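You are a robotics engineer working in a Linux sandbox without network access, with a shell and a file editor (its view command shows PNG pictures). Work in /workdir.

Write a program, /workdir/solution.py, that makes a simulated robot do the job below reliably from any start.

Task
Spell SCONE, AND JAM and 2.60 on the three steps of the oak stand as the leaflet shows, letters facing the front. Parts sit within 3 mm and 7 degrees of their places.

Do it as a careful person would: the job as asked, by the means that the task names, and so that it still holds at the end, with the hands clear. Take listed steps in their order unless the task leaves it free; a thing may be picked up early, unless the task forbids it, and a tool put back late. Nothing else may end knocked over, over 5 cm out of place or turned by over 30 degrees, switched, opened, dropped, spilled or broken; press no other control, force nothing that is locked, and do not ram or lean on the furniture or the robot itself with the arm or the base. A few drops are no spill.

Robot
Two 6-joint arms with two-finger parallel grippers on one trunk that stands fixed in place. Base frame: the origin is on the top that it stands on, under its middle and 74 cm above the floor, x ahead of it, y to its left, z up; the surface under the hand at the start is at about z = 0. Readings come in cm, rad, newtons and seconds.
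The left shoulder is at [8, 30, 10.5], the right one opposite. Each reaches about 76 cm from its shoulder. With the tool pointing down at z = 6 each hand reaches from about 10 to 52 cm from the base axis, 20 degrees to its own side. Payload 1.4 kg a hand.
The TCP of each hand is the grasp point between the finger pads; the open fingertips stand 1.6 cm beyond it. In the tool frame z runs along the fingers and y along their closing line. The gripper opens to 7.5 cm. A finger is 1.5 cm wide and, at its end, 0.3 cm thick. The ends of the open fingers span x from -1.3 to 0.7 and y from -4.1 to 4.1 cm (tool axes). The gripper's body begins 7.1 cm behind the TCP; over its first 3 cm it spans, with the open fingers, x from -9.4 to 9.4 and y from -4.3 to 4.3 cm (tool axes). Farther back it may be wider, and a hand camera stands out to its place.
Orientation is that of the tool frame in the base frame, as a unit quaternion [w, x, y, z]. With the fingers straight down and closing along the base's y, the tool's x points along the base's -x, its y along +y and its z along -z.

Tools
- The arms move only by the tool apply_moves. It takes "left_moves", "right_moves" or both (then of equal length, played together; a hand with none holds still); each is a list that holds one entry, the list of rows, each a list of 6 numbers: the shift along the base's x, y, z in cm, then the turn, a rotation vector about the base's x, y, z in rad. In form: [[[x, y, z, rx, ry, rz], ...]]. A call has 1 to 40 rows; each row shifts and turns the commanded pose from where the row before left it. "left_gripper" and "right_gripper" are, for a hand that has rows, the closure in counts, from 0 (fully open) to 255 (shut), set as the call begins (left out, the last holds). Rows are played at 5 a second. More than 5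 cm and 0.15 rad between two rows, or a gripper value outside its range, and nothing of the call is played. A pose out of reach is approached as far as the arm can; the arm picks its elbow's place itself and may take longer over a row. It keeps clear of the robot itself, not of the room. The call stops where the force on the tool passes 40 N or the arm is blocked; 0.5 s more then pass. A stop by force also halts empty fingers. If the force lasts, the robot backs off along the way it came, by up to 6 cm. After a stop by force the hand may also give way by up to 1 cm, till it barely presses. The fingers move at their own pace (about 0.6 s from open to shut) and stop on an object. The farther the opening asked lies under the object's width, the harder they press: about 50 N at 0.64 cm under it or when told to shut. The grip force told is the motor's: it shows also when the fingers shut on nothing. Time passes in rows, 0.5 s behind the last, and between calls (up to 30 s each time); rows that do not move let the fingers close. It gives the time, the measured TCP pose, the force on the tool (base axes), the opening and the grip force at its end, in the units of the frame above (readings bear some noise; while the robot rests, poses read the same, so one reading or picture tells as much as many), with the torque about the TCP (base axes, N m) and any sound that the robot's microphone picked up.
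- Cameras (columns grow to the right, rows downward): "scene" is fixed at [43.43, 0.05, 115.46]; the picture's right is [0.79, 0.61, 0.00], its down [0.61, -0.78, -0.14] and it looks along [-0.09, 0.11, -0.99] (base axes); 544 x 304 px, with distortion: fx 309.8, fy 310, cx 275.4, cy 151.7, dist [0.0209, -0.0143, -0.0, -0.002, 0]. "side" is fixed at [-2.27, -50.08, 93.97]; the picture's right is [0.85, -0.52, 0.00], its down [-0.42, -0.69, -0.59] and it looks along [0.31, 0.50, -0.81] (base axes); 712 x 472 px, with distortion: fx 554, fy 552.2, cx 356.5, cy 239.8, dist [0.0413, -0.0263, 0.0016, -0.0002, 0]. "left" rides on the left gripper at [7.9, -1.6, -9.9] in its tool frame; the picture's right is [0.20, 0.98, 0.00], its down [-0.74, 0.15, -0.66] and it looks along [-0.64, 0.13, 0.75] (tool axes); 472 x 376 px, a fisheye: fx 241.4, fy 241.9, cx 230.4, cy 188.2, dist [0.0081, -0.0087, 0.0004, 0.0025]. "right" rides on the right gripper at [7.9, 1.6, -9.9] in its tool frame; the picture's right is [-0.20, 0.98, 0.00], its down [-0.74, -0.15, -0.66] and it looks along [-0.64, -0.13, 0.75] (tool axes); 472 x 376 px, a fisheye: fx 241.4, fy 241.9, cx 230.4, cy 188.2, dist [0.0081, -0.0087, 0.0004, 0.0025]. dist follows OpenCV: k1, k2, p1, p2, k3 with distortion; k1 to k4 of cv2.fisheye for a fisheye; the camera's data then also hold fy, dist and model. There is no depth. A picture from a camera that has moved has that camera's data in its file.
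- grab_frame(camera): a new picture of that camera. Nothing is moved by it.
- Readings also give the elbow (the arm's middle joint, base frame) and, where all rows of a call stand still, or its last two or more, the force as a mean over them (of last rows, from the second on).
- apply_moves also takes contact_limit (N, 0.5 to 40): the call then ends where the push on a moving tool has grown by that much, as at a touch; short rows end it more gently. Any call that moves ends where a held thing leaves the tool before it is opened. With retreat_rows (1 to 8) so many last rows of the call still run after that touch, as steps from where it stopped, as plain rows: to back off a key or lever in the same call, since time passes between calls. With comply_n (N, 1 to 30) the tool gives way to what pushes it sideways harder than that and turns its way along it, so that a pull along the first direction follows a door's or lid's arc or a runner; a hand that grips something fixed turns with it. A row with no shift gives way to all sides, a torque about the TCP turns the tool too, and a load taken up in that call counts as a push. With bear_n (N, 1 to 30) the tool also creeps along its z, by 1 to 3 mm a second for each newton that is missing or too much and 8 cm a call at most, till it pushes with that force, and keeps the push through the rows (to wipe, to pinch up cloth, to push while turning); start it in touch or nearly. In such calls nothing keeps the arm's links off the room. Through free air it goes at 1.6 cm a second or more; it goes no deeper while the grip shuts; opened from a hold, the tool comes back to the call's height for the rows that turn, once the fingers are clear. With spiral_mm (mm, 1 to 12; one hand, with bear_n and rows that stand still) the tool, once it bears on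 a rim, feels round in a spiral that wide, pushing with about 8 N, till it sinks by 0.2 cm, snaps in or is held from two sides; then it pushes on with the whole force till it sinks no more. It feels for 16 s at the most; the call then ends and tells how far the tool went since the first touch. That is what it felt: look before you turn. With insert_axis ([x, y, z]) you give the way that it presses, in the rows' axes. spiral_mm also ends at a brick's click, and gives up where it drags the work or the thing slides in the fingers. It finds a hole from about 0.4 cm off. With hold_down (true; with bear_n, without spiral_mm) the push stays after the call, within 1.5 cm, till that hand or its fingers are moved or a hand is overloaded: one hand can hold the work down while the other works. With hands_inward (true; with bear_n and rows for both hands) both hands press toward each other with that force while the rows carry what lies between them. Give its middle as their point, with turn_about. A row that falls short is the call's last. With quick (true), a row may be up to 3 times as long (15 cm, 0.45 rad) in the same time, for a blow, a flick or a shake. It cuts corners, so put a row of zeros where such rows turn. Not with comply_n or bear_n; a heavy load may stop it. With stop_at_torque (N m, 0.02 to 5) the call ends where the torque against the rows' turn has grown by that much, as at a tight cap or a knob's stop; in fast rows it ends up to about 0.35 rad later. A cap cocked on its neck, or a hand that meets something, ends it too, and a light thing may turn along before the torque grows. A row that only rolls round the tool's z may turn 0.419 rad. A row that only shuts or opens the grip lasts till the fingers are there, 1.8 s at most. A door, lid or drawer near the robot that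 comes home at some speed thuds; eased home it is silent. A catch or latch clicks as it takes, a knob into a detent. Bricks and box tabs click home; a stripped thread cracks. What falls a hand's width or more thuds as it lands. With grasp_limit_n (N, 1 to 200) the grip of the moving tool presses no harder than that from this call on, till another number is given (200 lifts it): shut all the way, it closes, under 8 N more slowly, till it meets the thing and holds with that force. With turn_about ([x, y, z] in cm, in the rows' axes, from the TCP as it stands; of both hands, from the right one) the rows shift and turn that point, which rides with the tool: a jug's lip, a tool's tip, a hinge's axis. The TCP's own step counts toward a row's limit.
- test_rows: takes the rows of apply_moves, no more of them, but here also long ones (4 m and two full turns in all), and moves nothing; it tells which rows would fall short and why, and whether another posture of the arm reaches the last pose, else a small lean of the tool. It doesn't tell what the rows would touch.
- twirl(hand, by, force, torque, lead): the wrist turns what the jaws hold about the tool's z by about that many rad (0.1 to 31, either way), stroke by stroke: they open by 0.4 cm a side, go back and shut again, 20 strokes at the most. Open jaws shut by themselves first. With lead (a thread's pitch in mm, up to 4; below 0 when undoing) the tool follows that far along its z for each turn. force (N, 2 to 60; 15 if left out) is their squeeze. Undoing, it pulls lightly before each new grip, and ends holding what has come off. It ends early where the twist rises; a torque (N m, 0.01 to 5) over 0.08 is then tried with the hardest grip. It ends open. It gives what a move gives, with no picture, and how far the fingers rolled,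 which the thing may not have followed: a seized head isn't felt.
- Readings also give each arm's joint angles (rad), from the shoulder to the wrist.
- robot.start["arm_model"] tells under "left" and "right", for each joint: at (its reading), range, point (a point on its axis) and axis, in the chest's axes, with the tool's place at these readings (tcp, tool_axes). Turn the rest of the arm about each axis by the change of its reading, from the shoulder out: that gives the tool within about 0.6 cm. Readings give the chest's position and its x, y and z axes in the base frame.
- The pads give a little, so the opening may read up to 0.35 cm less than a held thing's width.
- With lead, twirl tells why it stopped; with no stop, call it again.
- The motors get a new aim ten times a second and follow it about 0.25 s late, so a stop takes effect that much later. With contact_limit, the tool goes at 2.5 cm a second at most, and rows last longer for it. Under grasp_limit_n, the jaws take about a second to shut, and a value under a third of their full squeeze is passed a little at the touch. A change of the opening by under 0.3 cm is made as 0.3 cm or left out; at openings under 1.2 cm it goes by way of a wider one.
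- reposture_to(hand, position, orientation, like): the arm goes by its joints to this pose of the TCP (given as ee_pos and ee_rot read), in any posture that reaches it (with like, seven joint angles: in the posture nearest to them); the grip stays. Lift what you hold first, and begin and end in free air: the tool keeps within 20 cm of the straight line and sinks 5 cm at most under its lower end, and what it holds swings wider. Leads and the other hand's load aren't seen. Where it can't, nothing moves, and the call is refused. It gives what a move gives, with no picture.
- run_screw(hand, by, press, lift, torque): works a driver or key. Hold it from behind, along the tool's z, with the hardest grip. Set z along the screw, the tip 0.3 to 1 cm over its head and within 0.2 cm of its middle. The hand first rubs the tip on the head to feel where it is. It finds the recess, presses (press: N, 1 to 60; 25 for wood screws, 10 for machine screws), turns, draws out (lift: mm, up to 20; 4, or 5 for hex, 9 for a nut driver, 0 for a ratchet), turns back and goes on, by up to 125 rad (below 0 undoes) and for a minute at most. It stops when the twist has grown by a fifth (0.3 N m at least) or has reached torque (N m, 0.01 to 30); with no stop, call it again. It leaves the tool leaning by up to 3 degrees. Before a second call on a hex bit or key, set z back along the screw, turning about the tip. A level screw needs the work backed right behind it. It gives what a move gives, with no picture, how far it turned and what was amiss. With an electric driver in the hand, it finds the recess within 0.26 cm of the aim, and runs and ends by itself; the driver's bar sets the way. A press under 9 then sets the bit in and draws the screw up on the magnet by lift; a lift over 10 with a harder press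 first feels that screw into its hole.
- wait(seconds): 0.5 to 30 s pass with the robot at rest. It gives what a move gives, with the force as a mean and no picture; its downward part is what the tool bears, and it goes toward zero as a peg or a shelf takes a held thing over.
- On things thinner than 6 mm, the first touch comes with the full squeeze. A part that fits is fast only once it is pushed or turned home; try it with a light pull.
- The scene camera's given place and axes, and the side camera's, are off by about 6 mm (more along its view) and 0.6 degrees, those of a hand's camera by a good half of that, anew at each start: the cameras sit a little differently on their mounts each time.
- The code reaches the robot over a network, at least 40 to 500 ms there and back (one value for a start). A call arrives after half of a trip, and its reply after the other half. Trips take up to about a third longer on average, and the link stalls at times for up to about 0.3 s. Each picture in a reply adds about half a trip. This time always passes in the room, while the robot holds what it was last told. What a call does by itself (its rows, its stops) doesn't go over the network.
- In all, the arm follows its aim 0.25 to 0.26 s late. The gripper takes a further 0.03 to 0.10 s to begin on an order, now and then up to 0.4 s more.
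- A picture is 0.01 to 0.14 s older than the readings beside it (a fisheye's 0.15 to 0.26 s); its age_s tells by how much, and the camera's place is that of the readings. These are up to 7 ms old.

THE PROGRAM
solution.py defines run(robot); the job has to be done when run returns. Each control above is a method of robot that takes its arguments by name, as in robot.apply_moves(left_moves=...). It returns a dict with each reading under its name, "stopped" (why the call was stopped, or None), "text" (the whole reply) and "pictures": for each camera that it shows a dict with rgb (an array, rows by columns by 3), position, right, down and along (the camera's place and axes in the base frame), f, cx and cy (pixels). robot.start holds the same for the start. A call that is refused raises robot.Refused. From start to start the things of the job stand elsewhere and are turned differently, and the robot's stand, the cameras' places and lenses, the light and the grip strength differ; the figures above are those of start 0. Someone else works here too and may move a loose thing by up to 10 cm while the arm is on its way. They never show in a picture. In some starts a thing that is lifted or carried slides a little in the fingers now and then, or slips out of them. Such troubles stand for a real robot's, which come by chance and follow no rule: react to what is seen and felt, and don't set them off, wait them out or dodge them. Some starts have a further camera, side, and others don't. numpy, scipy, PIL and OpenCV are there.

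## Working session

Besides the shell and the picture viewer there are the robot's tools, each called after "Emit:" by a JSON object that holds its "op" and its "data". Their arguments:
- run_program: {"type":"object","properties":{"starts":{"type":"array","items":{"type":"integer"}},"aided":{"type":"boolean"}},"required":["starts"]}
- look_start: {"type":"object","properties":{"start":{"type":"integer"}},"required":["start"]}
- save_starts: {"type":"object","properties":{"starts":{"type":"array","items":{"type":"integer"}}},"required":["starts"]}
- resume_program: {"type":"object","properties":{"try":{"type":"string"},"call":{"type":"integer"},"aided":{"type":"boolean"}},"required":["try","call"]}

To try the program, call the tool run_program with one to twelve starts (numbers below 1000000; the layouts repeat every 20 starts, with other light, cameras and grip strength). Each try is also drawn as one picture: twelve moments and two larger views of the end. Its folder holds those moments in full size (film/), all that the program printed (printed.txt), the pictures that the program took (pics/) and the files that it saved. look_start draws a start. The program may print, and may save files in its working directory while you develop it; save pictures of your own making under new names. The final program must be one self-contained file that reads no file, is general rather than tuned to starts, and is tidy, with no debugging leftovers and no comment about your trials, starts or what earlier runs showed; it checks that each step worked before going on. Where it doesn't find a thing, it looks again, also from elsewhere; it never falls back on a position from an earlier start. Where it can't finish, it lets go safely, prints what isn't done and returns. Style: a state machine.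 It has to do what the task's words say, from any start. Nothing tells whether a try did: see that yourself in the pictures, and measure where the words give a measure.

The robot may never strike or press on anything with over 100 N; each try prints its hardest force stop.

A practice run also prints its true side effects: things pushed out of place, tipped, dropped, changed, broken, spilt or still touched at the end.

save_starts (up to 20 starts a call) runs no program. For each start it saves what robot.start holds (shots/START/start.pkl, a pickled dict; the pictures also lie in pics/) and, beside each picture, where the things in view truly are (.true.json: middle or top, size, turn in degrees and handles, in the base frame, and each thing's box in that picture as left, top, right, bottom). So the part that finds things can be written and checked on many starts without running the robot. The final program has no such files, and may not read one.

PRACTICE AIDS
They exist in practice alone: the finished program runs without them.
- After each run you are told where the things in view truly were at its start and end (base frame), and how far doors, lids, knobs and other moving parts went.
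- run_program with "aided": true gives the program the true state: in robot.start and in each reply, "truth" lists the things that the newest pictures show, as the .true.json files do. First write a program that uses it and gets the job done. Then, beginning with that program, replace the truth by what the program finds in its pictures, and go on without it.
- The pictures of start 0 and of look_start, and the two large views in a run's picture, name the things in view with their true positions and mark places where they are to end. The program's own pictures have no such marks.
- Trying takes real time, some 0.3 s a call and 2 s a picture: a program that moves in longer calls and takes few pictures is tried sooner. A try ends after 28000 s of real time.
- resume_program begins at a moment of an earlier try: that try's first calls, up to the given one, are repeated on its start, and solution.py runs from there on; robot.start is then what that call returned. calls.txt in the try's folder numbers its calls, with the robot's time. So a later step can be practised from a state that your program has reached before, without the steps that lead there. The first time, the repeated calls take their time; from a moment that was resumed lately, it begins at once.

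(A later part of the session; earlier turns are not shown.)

```bash
cd /workdir; cat src/g_job.py
```

```text
# ------------------------------------------------------------------------------------------ job

# Where a hand looks at its half of the board from: out from the middle, back, height, turn, tilt.
VIEWPOINTS = [(22, -9, 21, -35, 15), (25, -6, 22, -10, 22), (28, -11, 20, 0, 15),
              (33, -6, 20, 15, 20), (29, -3, 22, 0, 25), (20, -4, 23, -25, 30)]
TRIAL_OFFSETS = [(0, 0), (0, 0), (0, 0.15), (0, -0.15), (0.2, 0), (-0.2, 0), (0.2, 0.15),
                 (-0.2, -0.15), (0.4, 0), (-0.4, 0), (0.2, -0.15), (-0.2, 0.15)]
AROUND = np.array([(0, 0, 0), (1, 0, 0), (-1, 0, 0), (0, 1, 0), (0, -1, 0)]) + 0.5 * UP
PATIENCE = 14       # transfers, searches and setbacks for one goal before the others go first
MOST_SETBACKS = 60


class Job:
    """The state machine: each state is a method that returns the next one.

    locate > survey > choose > take > carry > insert > release > choose ... > inspect > finish.
    A tile that goes astray takes the way of search > choose > gather > set_down > search ...,
    and any step that fails leads to regroup.
    """

    def __init__(self, robot):
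        self.robot, self.world = robot, World()
        left, right = Arm(robot, self.world, "left"), Arm(robot, self.world, "right")
        left.other, right.other = right, left
        self.arms, self.arm = {1: left, -1: right}, left
        self.goal = self.transfer = None
        self.lean = 0.0
        self.clue = None        # where a tile that has gone astray was last
        self.setbacks, self.barred = [], []
        self.efforts, self.patience = Counter(), PATIENCE

    @property
    def glyph(self):
        return GOALS[self.goal]

    def run(self):
        state = self.locate
        while state:
            note("STATE", state.__name__)  # dbg
            try:
                state = state()
            except (Setback, self.robot.Refused) as setback:
                print(f"Setback in {state.__name__}: {setback}")
                note("setback:", setback)  # dbg
                self.setbacks.append(setback)
                self.efforts[self.goal] += 1
                hopeless = len(self.setbacks) > MOST_SETBACKS or self.efforts[None] > 2
                state = self.finish if hopeless else self.regroup if self.goal else self.locate

    # Finding things

    def locate(self):
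        """Find the stand and the board from afar; if need be, get the arms out of the picture."""
        if not self.find_furniture():
            for arm in self.arms.values():
                arm.rise(max(22 - arm.tool[2, 3], 1))
                arm.park()
            if not self.find_furniture():
                raise Astray("the stand and the board can't be found")
        return self.survey if self.goal is None else self.reorient

    def find_furniture(self):
        world = self.world
        for camera in ("scene", "side"):
            if camera not in self.robot.start["pictures"]:
                continue
            picture = Picture(self.robot.grab_frame(camera=camera)["pictures"][camera])
            stand, stand_share = locate(picture, "stand")
            board, board_share = locate(picture, "board", [Boxes(STAND_BOXES, stand)])
            note("coarse", camera, stand_share, board_share)  # dbg
            if min(stand_share, board_share) < 0.36:
                continue
            for name, pose, distance, angle in (("board", board, 1.2, 0.012),
                                                ("stand", inverse(board) @ stand, 0.3, 0.008)):
                known = planar(*world.state[world.PLACE[name]])
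                if not world.located or row_size(step_between(known, shift(z=-pose[2, 3]) @ pose)) > 2.5 * distance:
                    note("   put", name)  # dbg
                    world.put(name, pose, distance, angle)
            world.located = True
            return True
        return False

    def survey(self):
        """Read the tiles in the racks with the hands' cameras."""
        world, readings = self.world, {slot: [] for slot in RACK_SLOTS}
        world.tiles = {slot: Tile(None, False) for slot in RACK_SLOTS}
        for arm in self.arms.values():
            mine = [slot for slot in RACK_SLOTS if slot.x * arm.side < 0]
            looks = 0
            for out, back, height, swing, tilt in VIEWPOINTS:
                place = planar(-arm.side * out, back, (90 + arm.side * swing) * DEGREE, height)
                with contextlib.suppress(Setback):
                    arm.travel(world.frame("board") @ place @ turn("y", -tilt * DEGREE) @ DOWN,
                               TAKING_GAP)
                    picture = arm.look("board")
                    looks += 1
                    for slot in mine:
                        scores = glyph_scores(picture, world.seat(slot),
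                                              world.solids(slot) + arm.in_the_way())
                        if scores is not None and scores.max() > 0.85:
                            readings[slot].append(scores)
                    arm.register(picture, "stand")
                if looks > 1 and all(readings[slot] for slot in mine):
                    break
            arm.park()
            if not any(readings[slot] for slot in mine):
                raise Astray(f"the {arm.name} hand can't make out its racks")
        slots = [slot for slot in RACK_SLOTS if readings[slot]]
        scores = np.array([np.mean(readings[slot], 0) for slot in slots])
        scores = scores[:, [GLYPHS.index(glyph) for glyph in TILE_SET]]
        for row, column in zip(*linear_sum_assignment(scores, maximize=True)):
            world.tiles[slots[row]] = Tile(TILE_SET[column], False)
        note("read", "".join(tile.glyph or "?" for tile in world.tiles.values()), scores.max(1))  # dbg
        return self.choose

    def view_of(self, targets, distance, earlier=(), facing=0.3 * UP):
        """Have the better placed hand look at the targets: a list of its view, or an empty one."""
        eyes, options = [view.picture.eye for view in earlier], []
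        for arm in self.arms.values():
            if arm.other.held is None:
                space = Space(self.world, arm.side, TAKING_GAP, arm.held)
                merit, tool = space.viewpoint(arm.mount, targets, distance, eyes, facing, arm.joints)
                options.append((merit + 0.3 * (arm is self.arm), arm, tool))
        _, arm, tool = max(options, key=lambda option: option[0])
        if tool is None:
            return []
        arm.other.park()
        self.arm = arm
        try:
            arm.travel(tool, TAKING_GAP if arm.held is None else None)
        except Unreachable:
            return []
        view = arm.view()
        return [view] if view else []

    def reorient(self):
        """Look at the stand and the board from well above, before working close to them again."""
        views = []
        for _ in range(2):
            views += self.view_of(apply(self.world.frame("stand"), 8 * AROUND + 6 * UP), 25, views)
        return self.choose if self.arm.held is None else self.reroute

    def mislay(self, place):
        """Give up the belief that a tile is at a place, but still keep clear of it."""
        self.clue = (self.world.seat(place) @ TILE_MIDDLE)[:3, 3]
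        self.world.hazards.append(Boxes(TILE_BOX, self.world.seat(place), 0.2))
        self.world.tiles.pop(place, None)

    def search(self):
        """Look over the table for the tile that is wanted, first around where it was last."""
        world = self.world
        for place in [place for place, tile in world.tiles.items() if tile.glyph is None]:
            self.mislay(place)
        clue = world.frame("board")[:3, 3] if self.clue is None else self.clue
        unseen, examined, views = world.ground(), [], []
        for _ in range(16):
            near = np.linalg.norm(unseen[:, None, :2] - unseen[:, :2], axis=2) < 10
            focus = (near @ np.exp(-np.linalg.norm((unseen - clue)[:, :2], axis=1) / 6)).argmax()
            new = self.view_of(unseen[near[focus]], 25, views[-2:])
            unseen, views = unseen[~(new[0].sees(unseen) if new else near[focus])], views + new
            for blob in sorted(new[0].blobs() if new else [], key=lambda p: np.linalg.norm(p - clue)):
                if all(np.linalg.norm(blob - place) > 3 for place in examined):
                    examined.append(blob)
                    if self.examine(blob) == self.glyph:
                        self.clue, world.hazards = None, []
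                        return self.choose
            if not len(unseen):
                break
        self.clue, world.hazards = None, []
        self.efforts[self.goal] += PATIENCE // 2
        raise Setback(f"a tile {self.glyph} can't be found")

    def examine(self, place):
        """Look at a place from several sides and note the tile that is there; its glyph, if any."""
        world, views = self.world, []
        note("   examine", place)  # dbg
        world.hazards.append(Boxes([place - (2, 2, 3), place + (2, 2, 3.5)]))
        for _ in range(5):
            if len(views) < 3:
                views += self.view_of(place + AROUND, 18, views)
        middle, slot = find_tile(views, place, world) if len(views) > 1 else (None, None)
        if middle is None:
            return None
        glyph, pose = read_tile(views, middle, self.glyph)
        middle = inverse(world.frame("board")) @ middle
        for sign in (1, -1):
            normal = sign * (world.frame("board") @ middle)[:3, 1]
            if glyph is None and -0.5 < normal[2] < 0.9:
                views += self.view_of(place + AROUND, 18, facing=1.5 * normal)
                glyph, pose = read_tile(views, world.frame("board") @ middle, self.glyph)
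        if slot and glyph and upright(pose):
            world.tiles[slot] = Tile(glyph, bool(pose[:3, 1] @ world.seat(slot)[:3, 1] < 0))
        else:
            spot = Spot(inverse(world.frame("board")) @ pose, sure=glyph is not None)
            world.tiles[spot] = Tile(glyph or self.glyph, False)
        note("FOUND", glyph, slot, middle[:3, 3], pose[2, :3])  # dbg
        return glyph or self.glyph

    # Deciding

    def in_place(self, slot):
        return slot in GOALS and self.world.tiles.get(slot) == Tile(GOALS[slot], False)

    def choose(self):
        """Settle which tile goes next, and how."""
        world, goal = self.world, self.goal
        wanting = [slot for slot in GOALS if not self.in_place(slot)]
        if not (self.clue is not None and self.efforts[goal] < self.patience):
            goal = next((slot for slot in wanting if self.efforts[slot] < self.patience), None)
        if goal is None and wanting and self.patience == PATIENCE:
            self.patience *= 2
            return self.choose
        if goal is None:
            return self.inspect
        if goal != self.goal:
            self.goal, self.barred = goal, []
        self.efforts[goal] += 1
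        sources = [Stop(place, tile.turned) for place, tile in world.tiles.items()
                   if tile.glyph == self.glyph and not self.in_place(place)]
        if self.clue is not None or not sources:
            return self.search
        sources = [stop for stop in sources if isinstance(stop.place, Spot)] or sources
        routers = [Router(world, goal, source, self.barred) for source in sources]
        self.transfer = best_transfer(lambda stopovers: [r.from_source(stopovers) for r in routers])
        if self.transfer is None:
            self.efforts[goal] += PATIENCE // 2
            self.mislay(sources[0].place)
            raise Setback(f"no hand can get at the tile {self.glyph}")
        t = self.transfer  # dbg
        note(f"===== {self.glyph} cost {t.cost:.2f} side {t.side} width {width_in(t.grip):.1f} tilt {np.degrees(np.arccos(-(world.seat(*t.source) @ t.grip)[2, 2])):.0f}", *[(s.place.owner, s.place.pose[:3, 3], s.place.pose[2, :3], s.turned) for s in (t.source, t.target)])  # dbg
        self.arms[-self.transfer.side].park()
        self.arm = self.arms[self.transfer.side]
        return self.gather if isinstance(self.transfer.source.place, Spot) else self.take

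    def delivery(self):
        return self.set_down if isinstance(self.transfer.target.place, Spot) else self.carry

    def regroup(self):
        """Back off after a setback, and take stock of the hand and of the furniture."""
        arm, transfer = self.arm, self.transfer
        if arm.held is not None and not arm.gripping:
            self.clue, arm.held = (arm.tool @ arm.held @ TILE_MIDDLE)[:3, 3], None
        elif transfer:
            self.barred.append((arm.side, transfer.source if arm.held is None else transfer.target))
        if arm.space().clearance(arm.joints[None])[0] < 3 or self.clue is not None:
            arm.rise(3.5)
        if isinstance(self.setbacks[-1], Astray) and self.efforts[self.goal] < self.patience:
            return self.locate
        return self.choose if arm.held is None else self.reroute

    def reroute(self):
        """Find another place for the tile in the hand: a spot, if it has proved hard to place."""
        arm, source = self.arm, self.transfer.source
        hard = isinstance(self.setbacks[-1], Misfit) or self.efforts[self.goal] >= self.patience

        def allowed(place):
            return (isinstance(place, Spot) or not hard) and (source.place.sure or not upright(place.pose))

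        router = Router(self.world, self.goal, None, self.barred)
        transfer = best_transfer(
            lambda stopovers: [router.from_hand(arm.side, inverse(arm.held), allowed, stopovers)])
        if transfer is None or self.efforts[self.goal] > self.patience + 3:
            self.put_aside()
            return self.choose
        self.transfer = transfer._replace(source=source)
        return self.delivery()

    # Handling a tile

    def take(self):
        """Take the tile out of its slot by its faces."""
        arm, world, grip, source = self.arm, self.world, self.transfer.grip, self.transfer.source
        lean = arm.space(without=source.place).docking(source, grip[None], True)[1][0]
        depth = SLOT_DEPTH[source.place.owner]
        above = off_tile(world.over(source, -depth, lean), grip)
        arm.travel(arm.space(TAKING_GAP).standoff(above, world.seat(*source)), TAKING_GAP)
        self.expect_tile(arm.look(source.place.owner))
        tile = world.over(source, -depth, lean)
        arm.glide(off_tile(tile, grip), tile @ grip)
        note("   off", untwist(inverse(tile @ grip) @ arm.tool))  # dbg
        return self.lift(depth + FREE)

    def gather(self):
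        """Pick up a loose tile."""
        arm, world, grip, source = self.arm, self.world, self.transfer.grip, self.transfer.source
        gap = width_in(grip) + LOOSE_PLAY
        arm.travel(arm.space(gap).standoff(off_tile(world.seat(*source), grip), np.eye(4)), gap)
        self.expect_tile(arm.glance())
        arm.glide(off_tile(world.seat(*source), grip))
        arm.glance()
        tile = world.seat(*source)
        arm.glide(off_tile(tile, grip), lifted(tile @ grip, 0.5), pace=0.5)
        arm.glide(lifted(tile @ grip, -0.05), pace=0.25)
        note("   off", untwist(inverse(tile @ grip) @ arm.tool), arm.force)  # dbg
        return self.lift(2.0)

    def expect_tile(self, picture):
        source = self.transfer.source
        near, far = self.arm.match_tile(picture, self.world.seat(*source), IN_PLACE, source.place)
        if near.count > 40 and max(near.share, far.share / 2) < 0.15:
            self.mislay(source.place)
            raise Setback("the tile isn't where it was")

    def lift(self, height):
        """Shut the fingers on the tile, see how it sits between them, and lift it clear."""
        arm, world, source = self.arm, self.world, self.transfer.source
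        if not arm.grip(self.transfer.grip):
            self.mislay(source.place)
            raise Setback("the fingers missed the tile")
        del world.tiles[source.place]
        arm.glance([source.place.owner])
        arm.held = between_pads(inverse(arm.tool) @ world.seat(*source))
        note("   held", untwist(self.transfer.grip @ arm.held))  # dbg
        clear = shift(z=height) @ arm.tool
        arm.glide(clear, arm.space().standoff(clear, world.frame(source.place.owner)))
        return self.delivery()

    def hand_at(self, height, aside=(0, 0)):
        tile = self.world.over(self.transfer.target, height, self.lean) @ shift(*aside)
        return tile @ inverse(self.arm.held)

    def miss(self):
        """Where the held tile's foot is, seen from the mouth of the slot that it is to go into."""
        mouth = self.world.over(self.transfer.target, 0, self.lean)
        return (inverse(mouth) @ self.arm.tool @ self.arm.held)[:3, 3]

    def plan_docking(self):
        cost, lean = self.arm.space(loaded=False).docking(self.transfer.target,
                                                          inverse(self.arm.held)[None], False)
        note("   lean", lean, cost)  # dbg
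        self.lean = lean[0]
        return cost[0] < np.inf

    def watch(self):
        """Look at the slot and at the tile in the hand."""
        arm = self.arm
        if not arm.gripping:
            raise Setback("the tile has slipped out")
        if arm.notice_slide(arm.look(self.transfer.target.place.owner)) and not self.plan_docking():
            raise Setback("the tile has slid too far in the fingers")

    def carry(self):
        """Bring the tile close to its slot."""
        arm = self.arm
        self.plan_docking()
        arm.travel(arm.space().standoff(self.hand_at(FREE), self.world.seat(*self.transfer.target)))
        self.watch()
        return self.insert

    def insert(self):
        """Line the tile up over the slot by sight and ease it in; feel around if it won't go."""
        arm = self.arm
        arm.glide(self.hand_at(FREE), self.hand_at(HOVER))
        for aside in TRIAL_OFFSETS:
            self.watch()
            note("   MISS", self.miss(), aside)  # dbg
            if np.abs(self.miss()[:2] - aside).max() > 0.25:
                arm.glide(self.hand_at(HOVER, aside))
                self.watch()
                note("   MISS", self.miss(), aside)  # dbg
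            arm.glide(self.hand_at(HOVER - 0.1, aside), self.hand_at(-0.55, aside), pace=0.2)
            note("   DOWN", self.miss(), arm.force)  # dbg
            if self.miss()[2] < -0.33:
                return self.release
            arm.retrace()
        raise Misfit("the tile won't go into its slot")

    def release(self):
        """Let the tile sink home, draw the fingers off it and see that it stands in its slot."""
        arm, world, target = self.arm, self.world, self.transfer.target
        arm.glide(self.hand_at(let_go_height(self.lean), self.miss()[:2] / 2), pace=0.25)
        note("   SEAT", self.miss(), arm.force)  # dbg
        above = arm.let_go(LEAVING_GAP - TILE_THICKNESS)
        world.tiles[target.place] = Tile(self.glyph, target.turned)
        arm.glide(above, arm.space().standoff(above, world.seat(*target)))
        near, far = arm.match_tile(arm.look(target.place.owner), world.seat(*target), IN_PLACE,
                                   target.place)
        if near.share < 0.45 or far.support > 1.3 * near.support:
            note("DOUBT")  # dbg
            self.mislay(target.place)
        return self.choose

    def set_down(self):
        """Put the tile down at a spot on the table."""
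        arm, world, spot = self.arm, self.world, self.transfer.target.place

        def hand_at(height):
            return shift(z=height) @ world.seat(spot) @ inverse(arm.held)

        arm.travel(arm.space().standoff(hand_at(1.5), np.eye(4)))
        arm.glance()
        arm.glide(hand_at(1.5), hand_at(0.6))
        arm.glance()
        if not arm.gripping:
            raise Setback("the tile has slipped out")
        arm.glide(hand_at(-0.25), pace=0.2)
        note("   SET", untwist(inverse(hand_at(0)) @ arm.tool), arm.force)  # dbg
        above = arm.let_go(LOOSE_PLAY)
        self.mislay(spot)
        arm.glide(above, arm.space().standoff(above, np.eye(4)))
        return self.choose

    def put_aside(self):
        """Lower the tile onto whatever lies below the hand, and let go of it there."""
        arm = self.arm
        postures = [arm.space().posture(shift(z=-drop) @ arm.tool) for drop in np.arange(0, 25, 0.3)]
        free = (arm.space().clearance(np.array(postures)) > 0.2) & (joint_room(np.array(postures)) > 0)
        with contextlib.suppress(Setback):
            arm.glide(arm.space().tool(postures[max(free.argmin() - 1, 0)]))
        self.clue = (arm.tool @ arm.held @ TILE_MIDDLE)[:3, 3]
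        arm.let_go(LOOSE_PLAY)
        arm.rise(5.0)

    # Ending

    def inspect(self):
        """Read the lines on the stand from the front; see to a tile that doesn't stand right."""
        world, views = self.world, []
        misread = Counter({slot: 0 for slot in GOALS if self.in_place(slot)})
        for _ in range(10):
            faces = {slot: apply(world.seat(slot), FACE[::9, ::8].reshape(-1, 3) - (0, 0.1, 0))
                     for slot in misread}
            if not faces:
                break
            first = next(iter(faces.values()))
            targets = np.vstack([face for face in faces.values()
                                 if np.linalg.norm(face[0] - first[0]) < 12])
            for view in self.view_of(targets, 22, views[-2:], 0.6 * UP - world.frame("stand")[:3, 1]):
                views.append(view)
                for slot in faces:
                    scores = view.glyph_scores(world.seat(slot), slot)
                    note("   inspect", GOALS[slot], None if scores is None else round(scores[GLYPHS.index(GOALS[slot])], 2))  # dbg
                    if scores is None:
                        continue
                    misread[slot] += 1
                    if scores[GLYPHS.index(GOALS[slot])] > 0.8:
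                        del misread[slot]
                    elif misread[slot] > 1 and self.efforts[slot] < 4:
                        self.goal, self.barred = slot, []
                        self.efforts[slot] += 1
                        self.mislay(slot)
                        return self.choose
        return self.finish

    def finish(self):
        """Let go, get the hands clear and tell what isn't done."""
        if self.arm.gripping:
            with contextlib.suppress(Setback, self.robot.Refused):
                self.put_aside()
        for arm in (self.arm, self.arm.other):
            for _ in range(3):
                try:
                    arm.park()
                except (Setback, self.robot.Refused):
                    arm.rise(3.0)
        for slot, glyph in GOALS.items():
            if not self.in_place(slot):
                step = ("bottom", "middle", "top")[[slot in row for row in STEP_SLOTS].index(True)]
                print(f"Not done: the {glyph} of the {step} step isn't in its place.")
        return None


def run(robot):
    guarded(lambda r: Job(r).run(), robot)  # dbg
    return  # dbg
    Job(robot).run()
```

```bash
cd /workdir; cat src/a_geometry.py src/b_shapes.py
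```

```text
"""Spell SCONE / AND JAM / 2.60 on the oak letter stand.

The stand, the tile board and the tiles are found by fitting wire models of them to the edges in
the pictures. Every look through a hand's camera also calibrates that arm. A tile is taken by its
faces, carried along a planned path, lined up over its slot by sight and eased in. A tile that no
arm can bring over in one go changes hands in a spare slot. `Job` is the state machine.

Lengths are in cm and angles in rad; a pose is a 4 x 4 matrix.
"""
import base64
import contextlib
import itertools
import zlib
from collections import Counter, namedtuple

import cv2
import numpy as np
from scipy.optimize import linear_sum_assignment
from scipy.spatial.transform import Rotation

DEGREE = np.pi / 180
UP = np.array([0.0, 0.0, 1.0])
RANDOM = np.random.default_rng(0)


# ---------------------------------------------------------------------------------------- poses

def shift(x=0.0, y=0.0, z=0.0):
    pose = np.eye(4)
    pose[:3, 3] = x, y, z
    return pose


def twist(vector):
    """The pose (or poses) of a rotation vector followed by a shift."""
    vector = np.asarray(vector, float)
    pose = np.zeros(vector.shape[:-1] + (4, 4))
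    pose[..., :3, :3] = Rotation.from_rotvec(vector[..., :3]).as_matrix()
    pose[..., :3, 3] = vector[..., 3:]
    pose[..., 3, 3] = 1
    return pose


def untwist(pose):
    return np.r_[Rotation.from_matrix(pose[:3, :3]).as_rotvec(), pose[:3, 3]]


def turn(axis, angle):
    """The turn (or turns) about the x, y or z axis."""
    return twist(np.multiply.outer(angle, np.eye(6)["xyz".index(axis)]))


def planar(x, y, yaw, z=0.0):
    return shift(x, y, z) @ turn("z", yaw)


def heading(pose):
    return np.arctan2(pose[1, 0], pose[0, 0])


def inverse(pose):
    return np.linalg.inv(pose)


def apply(pose, points):
    return np.asarray(points, float) @ np.swapaxes(pose[..., :3, :3], -1, -2) + (
        pose[:3, 3] if pose.ndim == 2 else pose[:, None, :3, 3])


def step_between(start, end):
    """The row of apply_moves that leads from one pose to the other."""
    return np.r_[end[:3, 3] - start[:3, 3], untwist(end @ inverse(start))[:3]]


def row_size(row):
    return max(np.linalg.norm(row[:3]), 28 * np.linalg.norm(row[3:]))


def unit(vectors):
    return vectors / (np.linalg.norm(vectors, axis=-1, keepdims=True) + 1e-12)


def slopes(function, x, step=1e-4):
    """A function's value at x and its Jacobian."""
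    value = function(x)
    return value, np.stack([(function(x + step * e) - value) / step for e in np.eye(len(x))], -1)


# ----------------------------------------------------------------------------------- kinematics

SIDES = (1, -1)     # left, right
UPPER_ARM, FOREARM, WRIST, WRIST_MOTOR, FOREARM_BEND = 26.4, 25.23, 7.4, 5.0, 1.8109
WRIST_TO_TCP = np.array([4.4, 0.0, 16.63])
JOINT_MIN = np.array([-2.58, -1.536, 0.4, -1.536, 0.035, -2.059])
JOINT_MAX = np.array([3.02, 2.059, 3.054, 1.536, 3.107, 2.059])
JOINT_LEVER = np.array([50.0, 45.0, 40.0, 28.0, 21.0, 13.0])
DOWN = np.diag([-1.0, 1.0, -1.0, 1.0])


def arm_foot(side):
    return np.array([6.0, 30.0 * side, 10.5])


def forward(side, joints):
    """The tool's pose, and the places of shoulder, elbow, two wrist joints and wrist motor."""
    q = np.moveaxis(np.asarray(joints, float), -1, 0)
    swing, bend, pitch = -side * q[0], FOREARM_BEND - q[1] - q[2], q[1] + q[2] + q[3] - np.pi
    out = np.cumsum([2.0 + 0 * swing, UPPER_ARM * np.sin(q[1]), FOREARM * np.cos(bend),
                     -WRIST * np.sin(pitch), WRIST_MOTOR * np.cos(pitch)], 0)
    up = np.cumsum([0 * swing, UPPER_ARM * np.cos(q[1]), FOREARM * np.sin(bend),
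                    -WRIST * np.cos(pitch), -WRIST_MOTOR * np.sin(pitch)], 0)
    chain = np.stack([out * np.cos(swing), out * np.sin(swing), up], -1) + arm_foot(side)
    tool = (turn("z", swing) @ turn("y", pitch) @ turn("x", side * (q[4] - np.pi / 2))
            @ turn("z", side * q[5]) @ DOWN)
    tool[..., :3, 3] = chain[3] + tool[..., :3, :3] @ WRIST_TO_TCP
    return tool, chain


def backward(side, tool):
    """The joint angles of a tool pose (or poses); the elbow is straight where it is too far."""
    wrist = tool[..., :3, 3] - tool[..., :3, :3] @ WRIST_TO_TCP - arm_foot(side)
    swing = np.arctan2(wrist[..., 1], wrist[..., 0])
    m = turn("z", -swing) @ tool @ DOWN
    pitch = np.arctan2(m[..., 0, 2], m[..., 2, 2])
    out = np.hypot(wrist[..., 0], wrist[..., 1]) - 2.0 + WRIST * np.sin(pitch)
    up = wrist[..., 2] + WRIST * np.cos(pitch)
    reach, rise = np.hypot(out, up), np.arctan2(up, out)
    upper, lower = (np.arccos(np.clip((a * a + reach * reach - b * b) / (2 * a * reach), -1, 1))
                    for a, b in ((UPPER_ARM, FOREARM), (FOREARM, UPPER_ARM)))
    shoulder = np.pi / 2 - rise - upper
    elbow = FOREARM_BEND - shoulder - rise + lower
    return np.stack([-side * swing, shoulder, elbow, pitch + np.pi - shoulder - elbow,
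                     np.pi / 2 - side * np.arcsin(np.clip(m[..., 1, 2], -1, 1)),
                     side * np.arctan2(m[..., 1, 0], m[..., 1, 1])], -1)


def joint_room(joints):
    """How far the nearest joint is from its stop."""
    return np.minimum(joints - JOINT_MIN, JOINT_MAX - joints).min(-1)


def span(joints, others):
    """Roughly how far the hand travels between two postures."""
    return np.linalg.norm((joints - others) * JOINT_LEVER, axis=-1)
# --------------------------------------------------------------------------------------- shapes

FAR_AWAY = 200.0


class Boxes:
    """Solid boxes, each given by two corners, that lie square in one frame."""

    def __init__(self, corners, frame=np.eye(4), grow=0.0):
        corners = np.array(corners, float).reshape(-1, 2, 3)
        self.low, self.high = corners.min(1) - grow, corners.max(1) + grow
        self.into_frame = inverse(frame)

    def distance(self, points, horizon):
        """The distances of a table of points from the boxes (below zero inside), up to a horizon."""
        points = np.float32(np.tensordot(self.into_frame[:3, :3], points, (1, 2)))
        result, least, most = np.full(points.shape[1:], horizon), points.min(2), points.max(2)
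        for low, high in np.float32([self.low, self.high] - self.into_frame[:3, 3]).swapaxes(0, 1):
            near = ((most.T > low - horizon) & (least.T < high + horizon)).all(1)
            gaps = np.abs(points[:, near].T - (low + high) / 2) - (high - low) / 2
            outside = np.sqrt(np.square(np.maximum(gaps.T, 0)).sum(0))
            result[near] = np.minimum(result[near], outside + np.minimum(gaps.T.max(0), 0))
        return result

    def depth(self, eye, rays, skin=0.03):
        """After how many of its lengths each ray from the eye meets a box."""
        eye, rays = apply(self.into_frame, eye), self.into_frame[:3, :3] @ rays.T + 1e-9
        depth = np.full(rays.shape[1], FAR_AWAY)
        for low, high in zip(self.low + skin - eye, self.high - skin - eye):
            first, second = low[:, None] / rays, high[:, None] / rays
            enter, leave = np.minimum(first, second).max(0), np.maximum(first, second).min(0)
            np.minimum(depth, enter, out=depth, where=(0 < enter) & (enter < leave))
        return depth


def distance_to(solids, points, horizon=8.0):
    """The distances of a table of points from the nearest solid or the table top."""
    return np.min([points[..., 2], *(solid.distance(points, horizon) for solid in solids)], 0)


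def distance_to_rod(points, start, end):
    """The distances of each row of points from a line between two ends of its own."""
    way, points = (end - start)[..., None, :], points - start[..., None, :]
    along = (points * way).sum(-1, keepdims=True) / (way * way).sum(-1, keepdims=True)
    return np.linalg.norm(points - along.clip(0, 1) * way, axis=-1)


def in_sight(points, eye, solids):
    return np.all([solid.depth(eye, points - eye) > 1 for solid in solids], 0)


# A wire model is an array of edge samples; each holds a point, the edge's direction and, where
# it is known, the direction of the edge's darker side.

def line(start, end, spacing=0.8, dark=(0, 0, 0), trim=0.15):
    start, way = np.array(start, float), np.subtract(end, start).astype(float)
    length = np.linalg.norm(way) - 2 * trim
    count = max(1, round(length / spacing))
    along = trim + length * (np.arange(count) + 0.5) / count
    return np.array([[start + a * unit(way), unit(way), dark] for a in along])


def box_wire(low, high, spacing=(0.8, 0.8, 0.8)):
    corners = itertools.product(*zip(low, high))
    return np.vstack([line(a, b, np.dot(spacing, np.not_equal(a, b)))
                      for a, b in itertools.combinations(corners, 2) if np.not_equal(a, b).sum() == 1])


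def moved(wire, pose):
    wire = wire @ pose[:3, :3].T
    wire[:, 0] += pose[:3, 3]
    return wire


# A tile's frame lies in the middle of its foot: x along the line of text, y to its back, z up.
TILE_WIDTH, TILE_THICKNESS, TILE_HEIGHT = 3.2, 0.8, 5.6
TILE_BOX = np.array([[-TILE_WIDTH / 2, -TILE_THICKNESS / 2, 0],
                     [TILE_WIDTH / 2, TILE_THICKNESS / 2, TILE_HEIGHT]])
TILE_SIZE, TILE_MIDDLE = TILE_BOX[1] - TILE_BOX[0], shift(z=TILE_HEIGHT / 2)
TILE_WIRE = box_wire(*TILE_BOX, (0.5, 0.3, 0.5))
FINE_TILE_WIRE = box_wire(*TILE_BOX, (0.3, 0.05, 0.25))
FINE_TILE_WIRE[FINE_TILE_WIRE[:, 0, 2] == 0, 0] *= (0.92, 0.92, 1)      # its foot tapers
TILE_POINTS = np.array(list(itertools.product(*TILE_BOX.T[:2], np.linspace(0, TILE_HEIGHT, 5))))

# The frames of stand and board lie in the middle of their feet, with the same axes as a tile's.
SLOT_LENGTH, SLOT_WIDTH, SLOT_PITCH = 3.35, 0.92, 3.8
SLOT_DEPTH = {"stand": 1.4, "board": 1.17}
STAND_HALF, STAND_BACK = 14.5, 8.3
STEPS = [(-8.3, 2.6), (-3.1, 6.4), (2.1, 10.2), (7.3, 19.6)]    # front and top; last: back board
STAND_BOXES = [[(-STAND_HALF, y, 0), (STAND_HALF, STAND_BACK, z)] for y, z in STEPS]
SIGN_BOX = [(-13.5, STEPS[3][0] - 0.1, 15.12), (13.5, STEPS[3][0], 19.15)]
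TABLE_BOX = [(-60, -42, -1), (60, 36, 0)]       # about so, from the board
MAT = np.array([42.0, 15.0, 1.0])
RACKS = [(x, y) for x in (-29.0, 29.0) for y in (8.5, 0.0, -8.5)]
RACK_TOP = MAT[2] + SLOT_DEPTH["board"]
RACK_BOXES = [[(x - 9.5, y - 1.3, MAT[2]), (x + 9.5, y + 1.3, RACK_TOP)] for x, y in RACKS]
FOOT_HEIGHT = {"board": 0.0, "stand": MAT[2]}


class Slot(namedtuple("Slot", "owner x y z")):
    """The middle of a slot's floor, in its owner's frame."""

    sure = True

    @property
    def pose(self):
        return shift(self.x, self.y, self.z)


class Spot:
    """The pose of a tile that lies loose; `sure` tells that its head and face are known."""

    owner = "board"

    def __init__(self, pose, sure=True):
        self.pose, self.sure = pose, sure


STEP_SLOTS = [[Slot("stand", k * SLOT_PITCH, y + 2.6, z - SLOT_DEPTH["stand"])
               for k in range(-3, 4)] for y, z in STEPS[:3]]
RACK_SLOTS = [Slot("board", x + k * 6.2, y, MAT[2]) for x, y in RACKS for k in (-1, 0, 1)]

# The leaflet's lines in its order, from the top step down; the tile "2" bears the point as well.
LINES = [" SCONE ", "AND JAM", "  260  "]
GOALS = {slot: glyph for text, slots in zip(LINES, STEP_SLOTS[::-1])
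         for glyph, slot in zip(text, slots) if glyph != " "}


def mouth_wire(slot):
    x, y, z = slot.x, slot.y, slot.z + SLOT_DEPTH[slot.owner]
    a, b = SLOT_LENGTH / 2, SLOT_WIDTH / 2
    lines = [line((x - a, y + s * b, z), (x + a, y + s * b, z), 0.8, (0, -s, 0)) for s in (-1, 1)]
    return np.vstack(lines + [line((x + s * a, y - b, z), (x + s * a, y + b, z), 0.25, (-s, 0, 0), 0.2)
                              for s in (-1, 1)])


def stand_wire():
    lines = [mouth_wire(slot) for slot in itertools.chain(*STEP_SLOTS)]
    outline, level = [], 0.0
    for y, z in STEPS:
        outline += [(y, level), (y, z)]
        level = z
    outline += [(STAND_BACK, level), (STAND_BACK, 0.0)]
    for before, corner in zip(np.roll(outline, 1, 0), outline):
        lines.append(line((-STAND_HALF, *corner), (STAND_HALF, *corner), 1.2))
        lines += [line((x, *before), (x, *corner)) for x in (-STAND_HALF, STAND_HALF)]
    (left, _, low), (right, y, high) = SIGN_BOX
    sign = [(left, y, low), (right, y, low), (right, y, high), (left, y, high)]
    return np.vstack(lines + [line(a, b, 1.0) for a, b in zip(np.roll(sign, 1, 0), sign)])


def board_wire():
    x, y, z = MAT
    rim = [line((2 - x, s * y, z), (x - 2, s * y, z), 1.5) for s in (-1, 1)]
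    rim += [line((s * x, 2 - y, z), (s * x, y - 2, z), 1.5) for s in (-1, 1)]
    return np.vstack(rim + [box_wire(*box) for box in RACK_BOXES])


WIRES = {"stand": stand_wire(), "board": board_wire()}
MAT_BOX = [(-MAT[0], -MAT[1], 0), MAT]
SOLIDS = {"stand": STAND_BOXES, "board": [*RACK_BOXES, MAT_BOX]}

# A finger in tool axes: at each z, the x of its slanting back edge and its thickness.
FINGER = np.array([(1.55, -0.42, 0.28), (0.5, -1.38, 0.48), (-1.1, -2.54, 0.76),
                   (-2.0, -3.19, 1.12), (-3.5, -4.3, 1.75), (-4.9, -9.4, 2.34), (-6.3, -9.4, 2.34)])
FINGER_FRONT, FULL_GAP = 0.6, 7.5
PAD = np.array([0.0, 0.0, 1.1])     # the middle of the fingertips' pads


def finger_sections(spacing):
    zs = np.arange(FINGER[0, 0], FINGER[-1, 0], -spacing)
    return zip(zs, *(np.interp(-zs, -FINGER[:, 0], FINGER[:, k]) for k in (1, 2)))


def finger_wire(gap):
    lines = []
    for s in (-1, 1):
        outer = [(FINGER_FRONT, s * (gap / 2 + t), z) for z, _, t in FINGER[:6]]
        back = [(x, s * gap / 2, z) for z, x, _ in FINGER[:5]]
        lines += [line(a, b, 0.25, (0, -s, 0), 0.05) for a, b in itertools.pairwise(outer)]
        lines += [line(a, b, 0.35, (1, 0, 0), 0.05) for a, b in itertools.pairwise(back)]
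        tip = [(FINGER_FRONT, s * (gap / 2 + t), FINGER[0, 0]) for t in (-0.03, 0.12)]
        lines.append(line(*tip, 0.04, (0, 0, -1), 0.0))
    return np.vstack(lines)


def hand_boxes(gap):
    """What the hand hides from its own camera."""
    boxes = [[(back, s * gap / 2, z), (FINGER_FRONT, s * (gap / 2 + thickness), z + 0.7)]
             for z, back, thickness in list(finger_sections(0.7))[1:] for s in (-1, 1)]
    return boxes + [[(-9.4, -4.3 - gap / 3, -14.0), (0.8, 4.3 + gap / 3, -6.1)]]


def hand_points(side, gap):
    """Points on the skin of the fingers, the gripper, its motor and its camera, in tool axes."""
    points = []
    for z, back, thickness in finger_sections(0.45):
        for s in (-1, 1):
            points += [(x, s * (gap / 2 + thickness), z)
                       for x in np.linspace(back, FINGER_FRONT, 2 + int(-back / 2.5))]
            points += [(x, s * gap / 2, z) for x in (back, FINGER_FRONT) if z > -2]
    points += [(x, y * half, z) for half, z in ((3.7, -6.3), (4.3, -7.1), (4.3, -8.6))
               for x in np.linspace(-9.4, 0.8, 5) for y in np.linspace(-1, 1, 7)]
    points += [(-4.4 + 3.3 * np.cos(a), 3.3 * np.sin(a), z)
               for z in (-10.5, -13.0) for a in np.arange(8) * np.pi / 4]
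    camera = [(7.3, -10.9), (8.7, -9.5), (10.1, -10.9), (8.7, -12.3), (5.0, -11.0), (2.5, -11.3)]
    return np.array(points + [(x, y - 1.8 * side, z) for x, z in camera for y in (-1.1, 0, 1.1)])


def arm_boxes(side, joints):
    """Boxes round an arm, from its foot to its hand."""
    tool, chain = forward(side, joints)
    nodes = [arm_foot(side) * (1, 1, 0), *chain, apply(tool, (0, 0, -9)), apply(tool, (0, 0, -4))]
    return [(p - 5.5, p + 5.5) for a, b in itertools.pairwise(nodes) for p in np.linspace(a, b, 4)]


# The robot's trunk and its arms' feet, with the berth that it gives them.
ROBOT_BODY = [[(-30, -7.5, 0), (5.5, 7.5, 80)],
              *([(1, y - 11, 0), (10.8, y + 11, 6)] for y in (-30, 30))]
# The leaflet leans somewhere in this box behind the board's left half.
LEAFLET_BOX, LEAFLET_ON_BOARD = [(-62, 0, -12), (8, 25, 42)], shift(y=16.0) @ turn("x", -25 * DEGREE)
```

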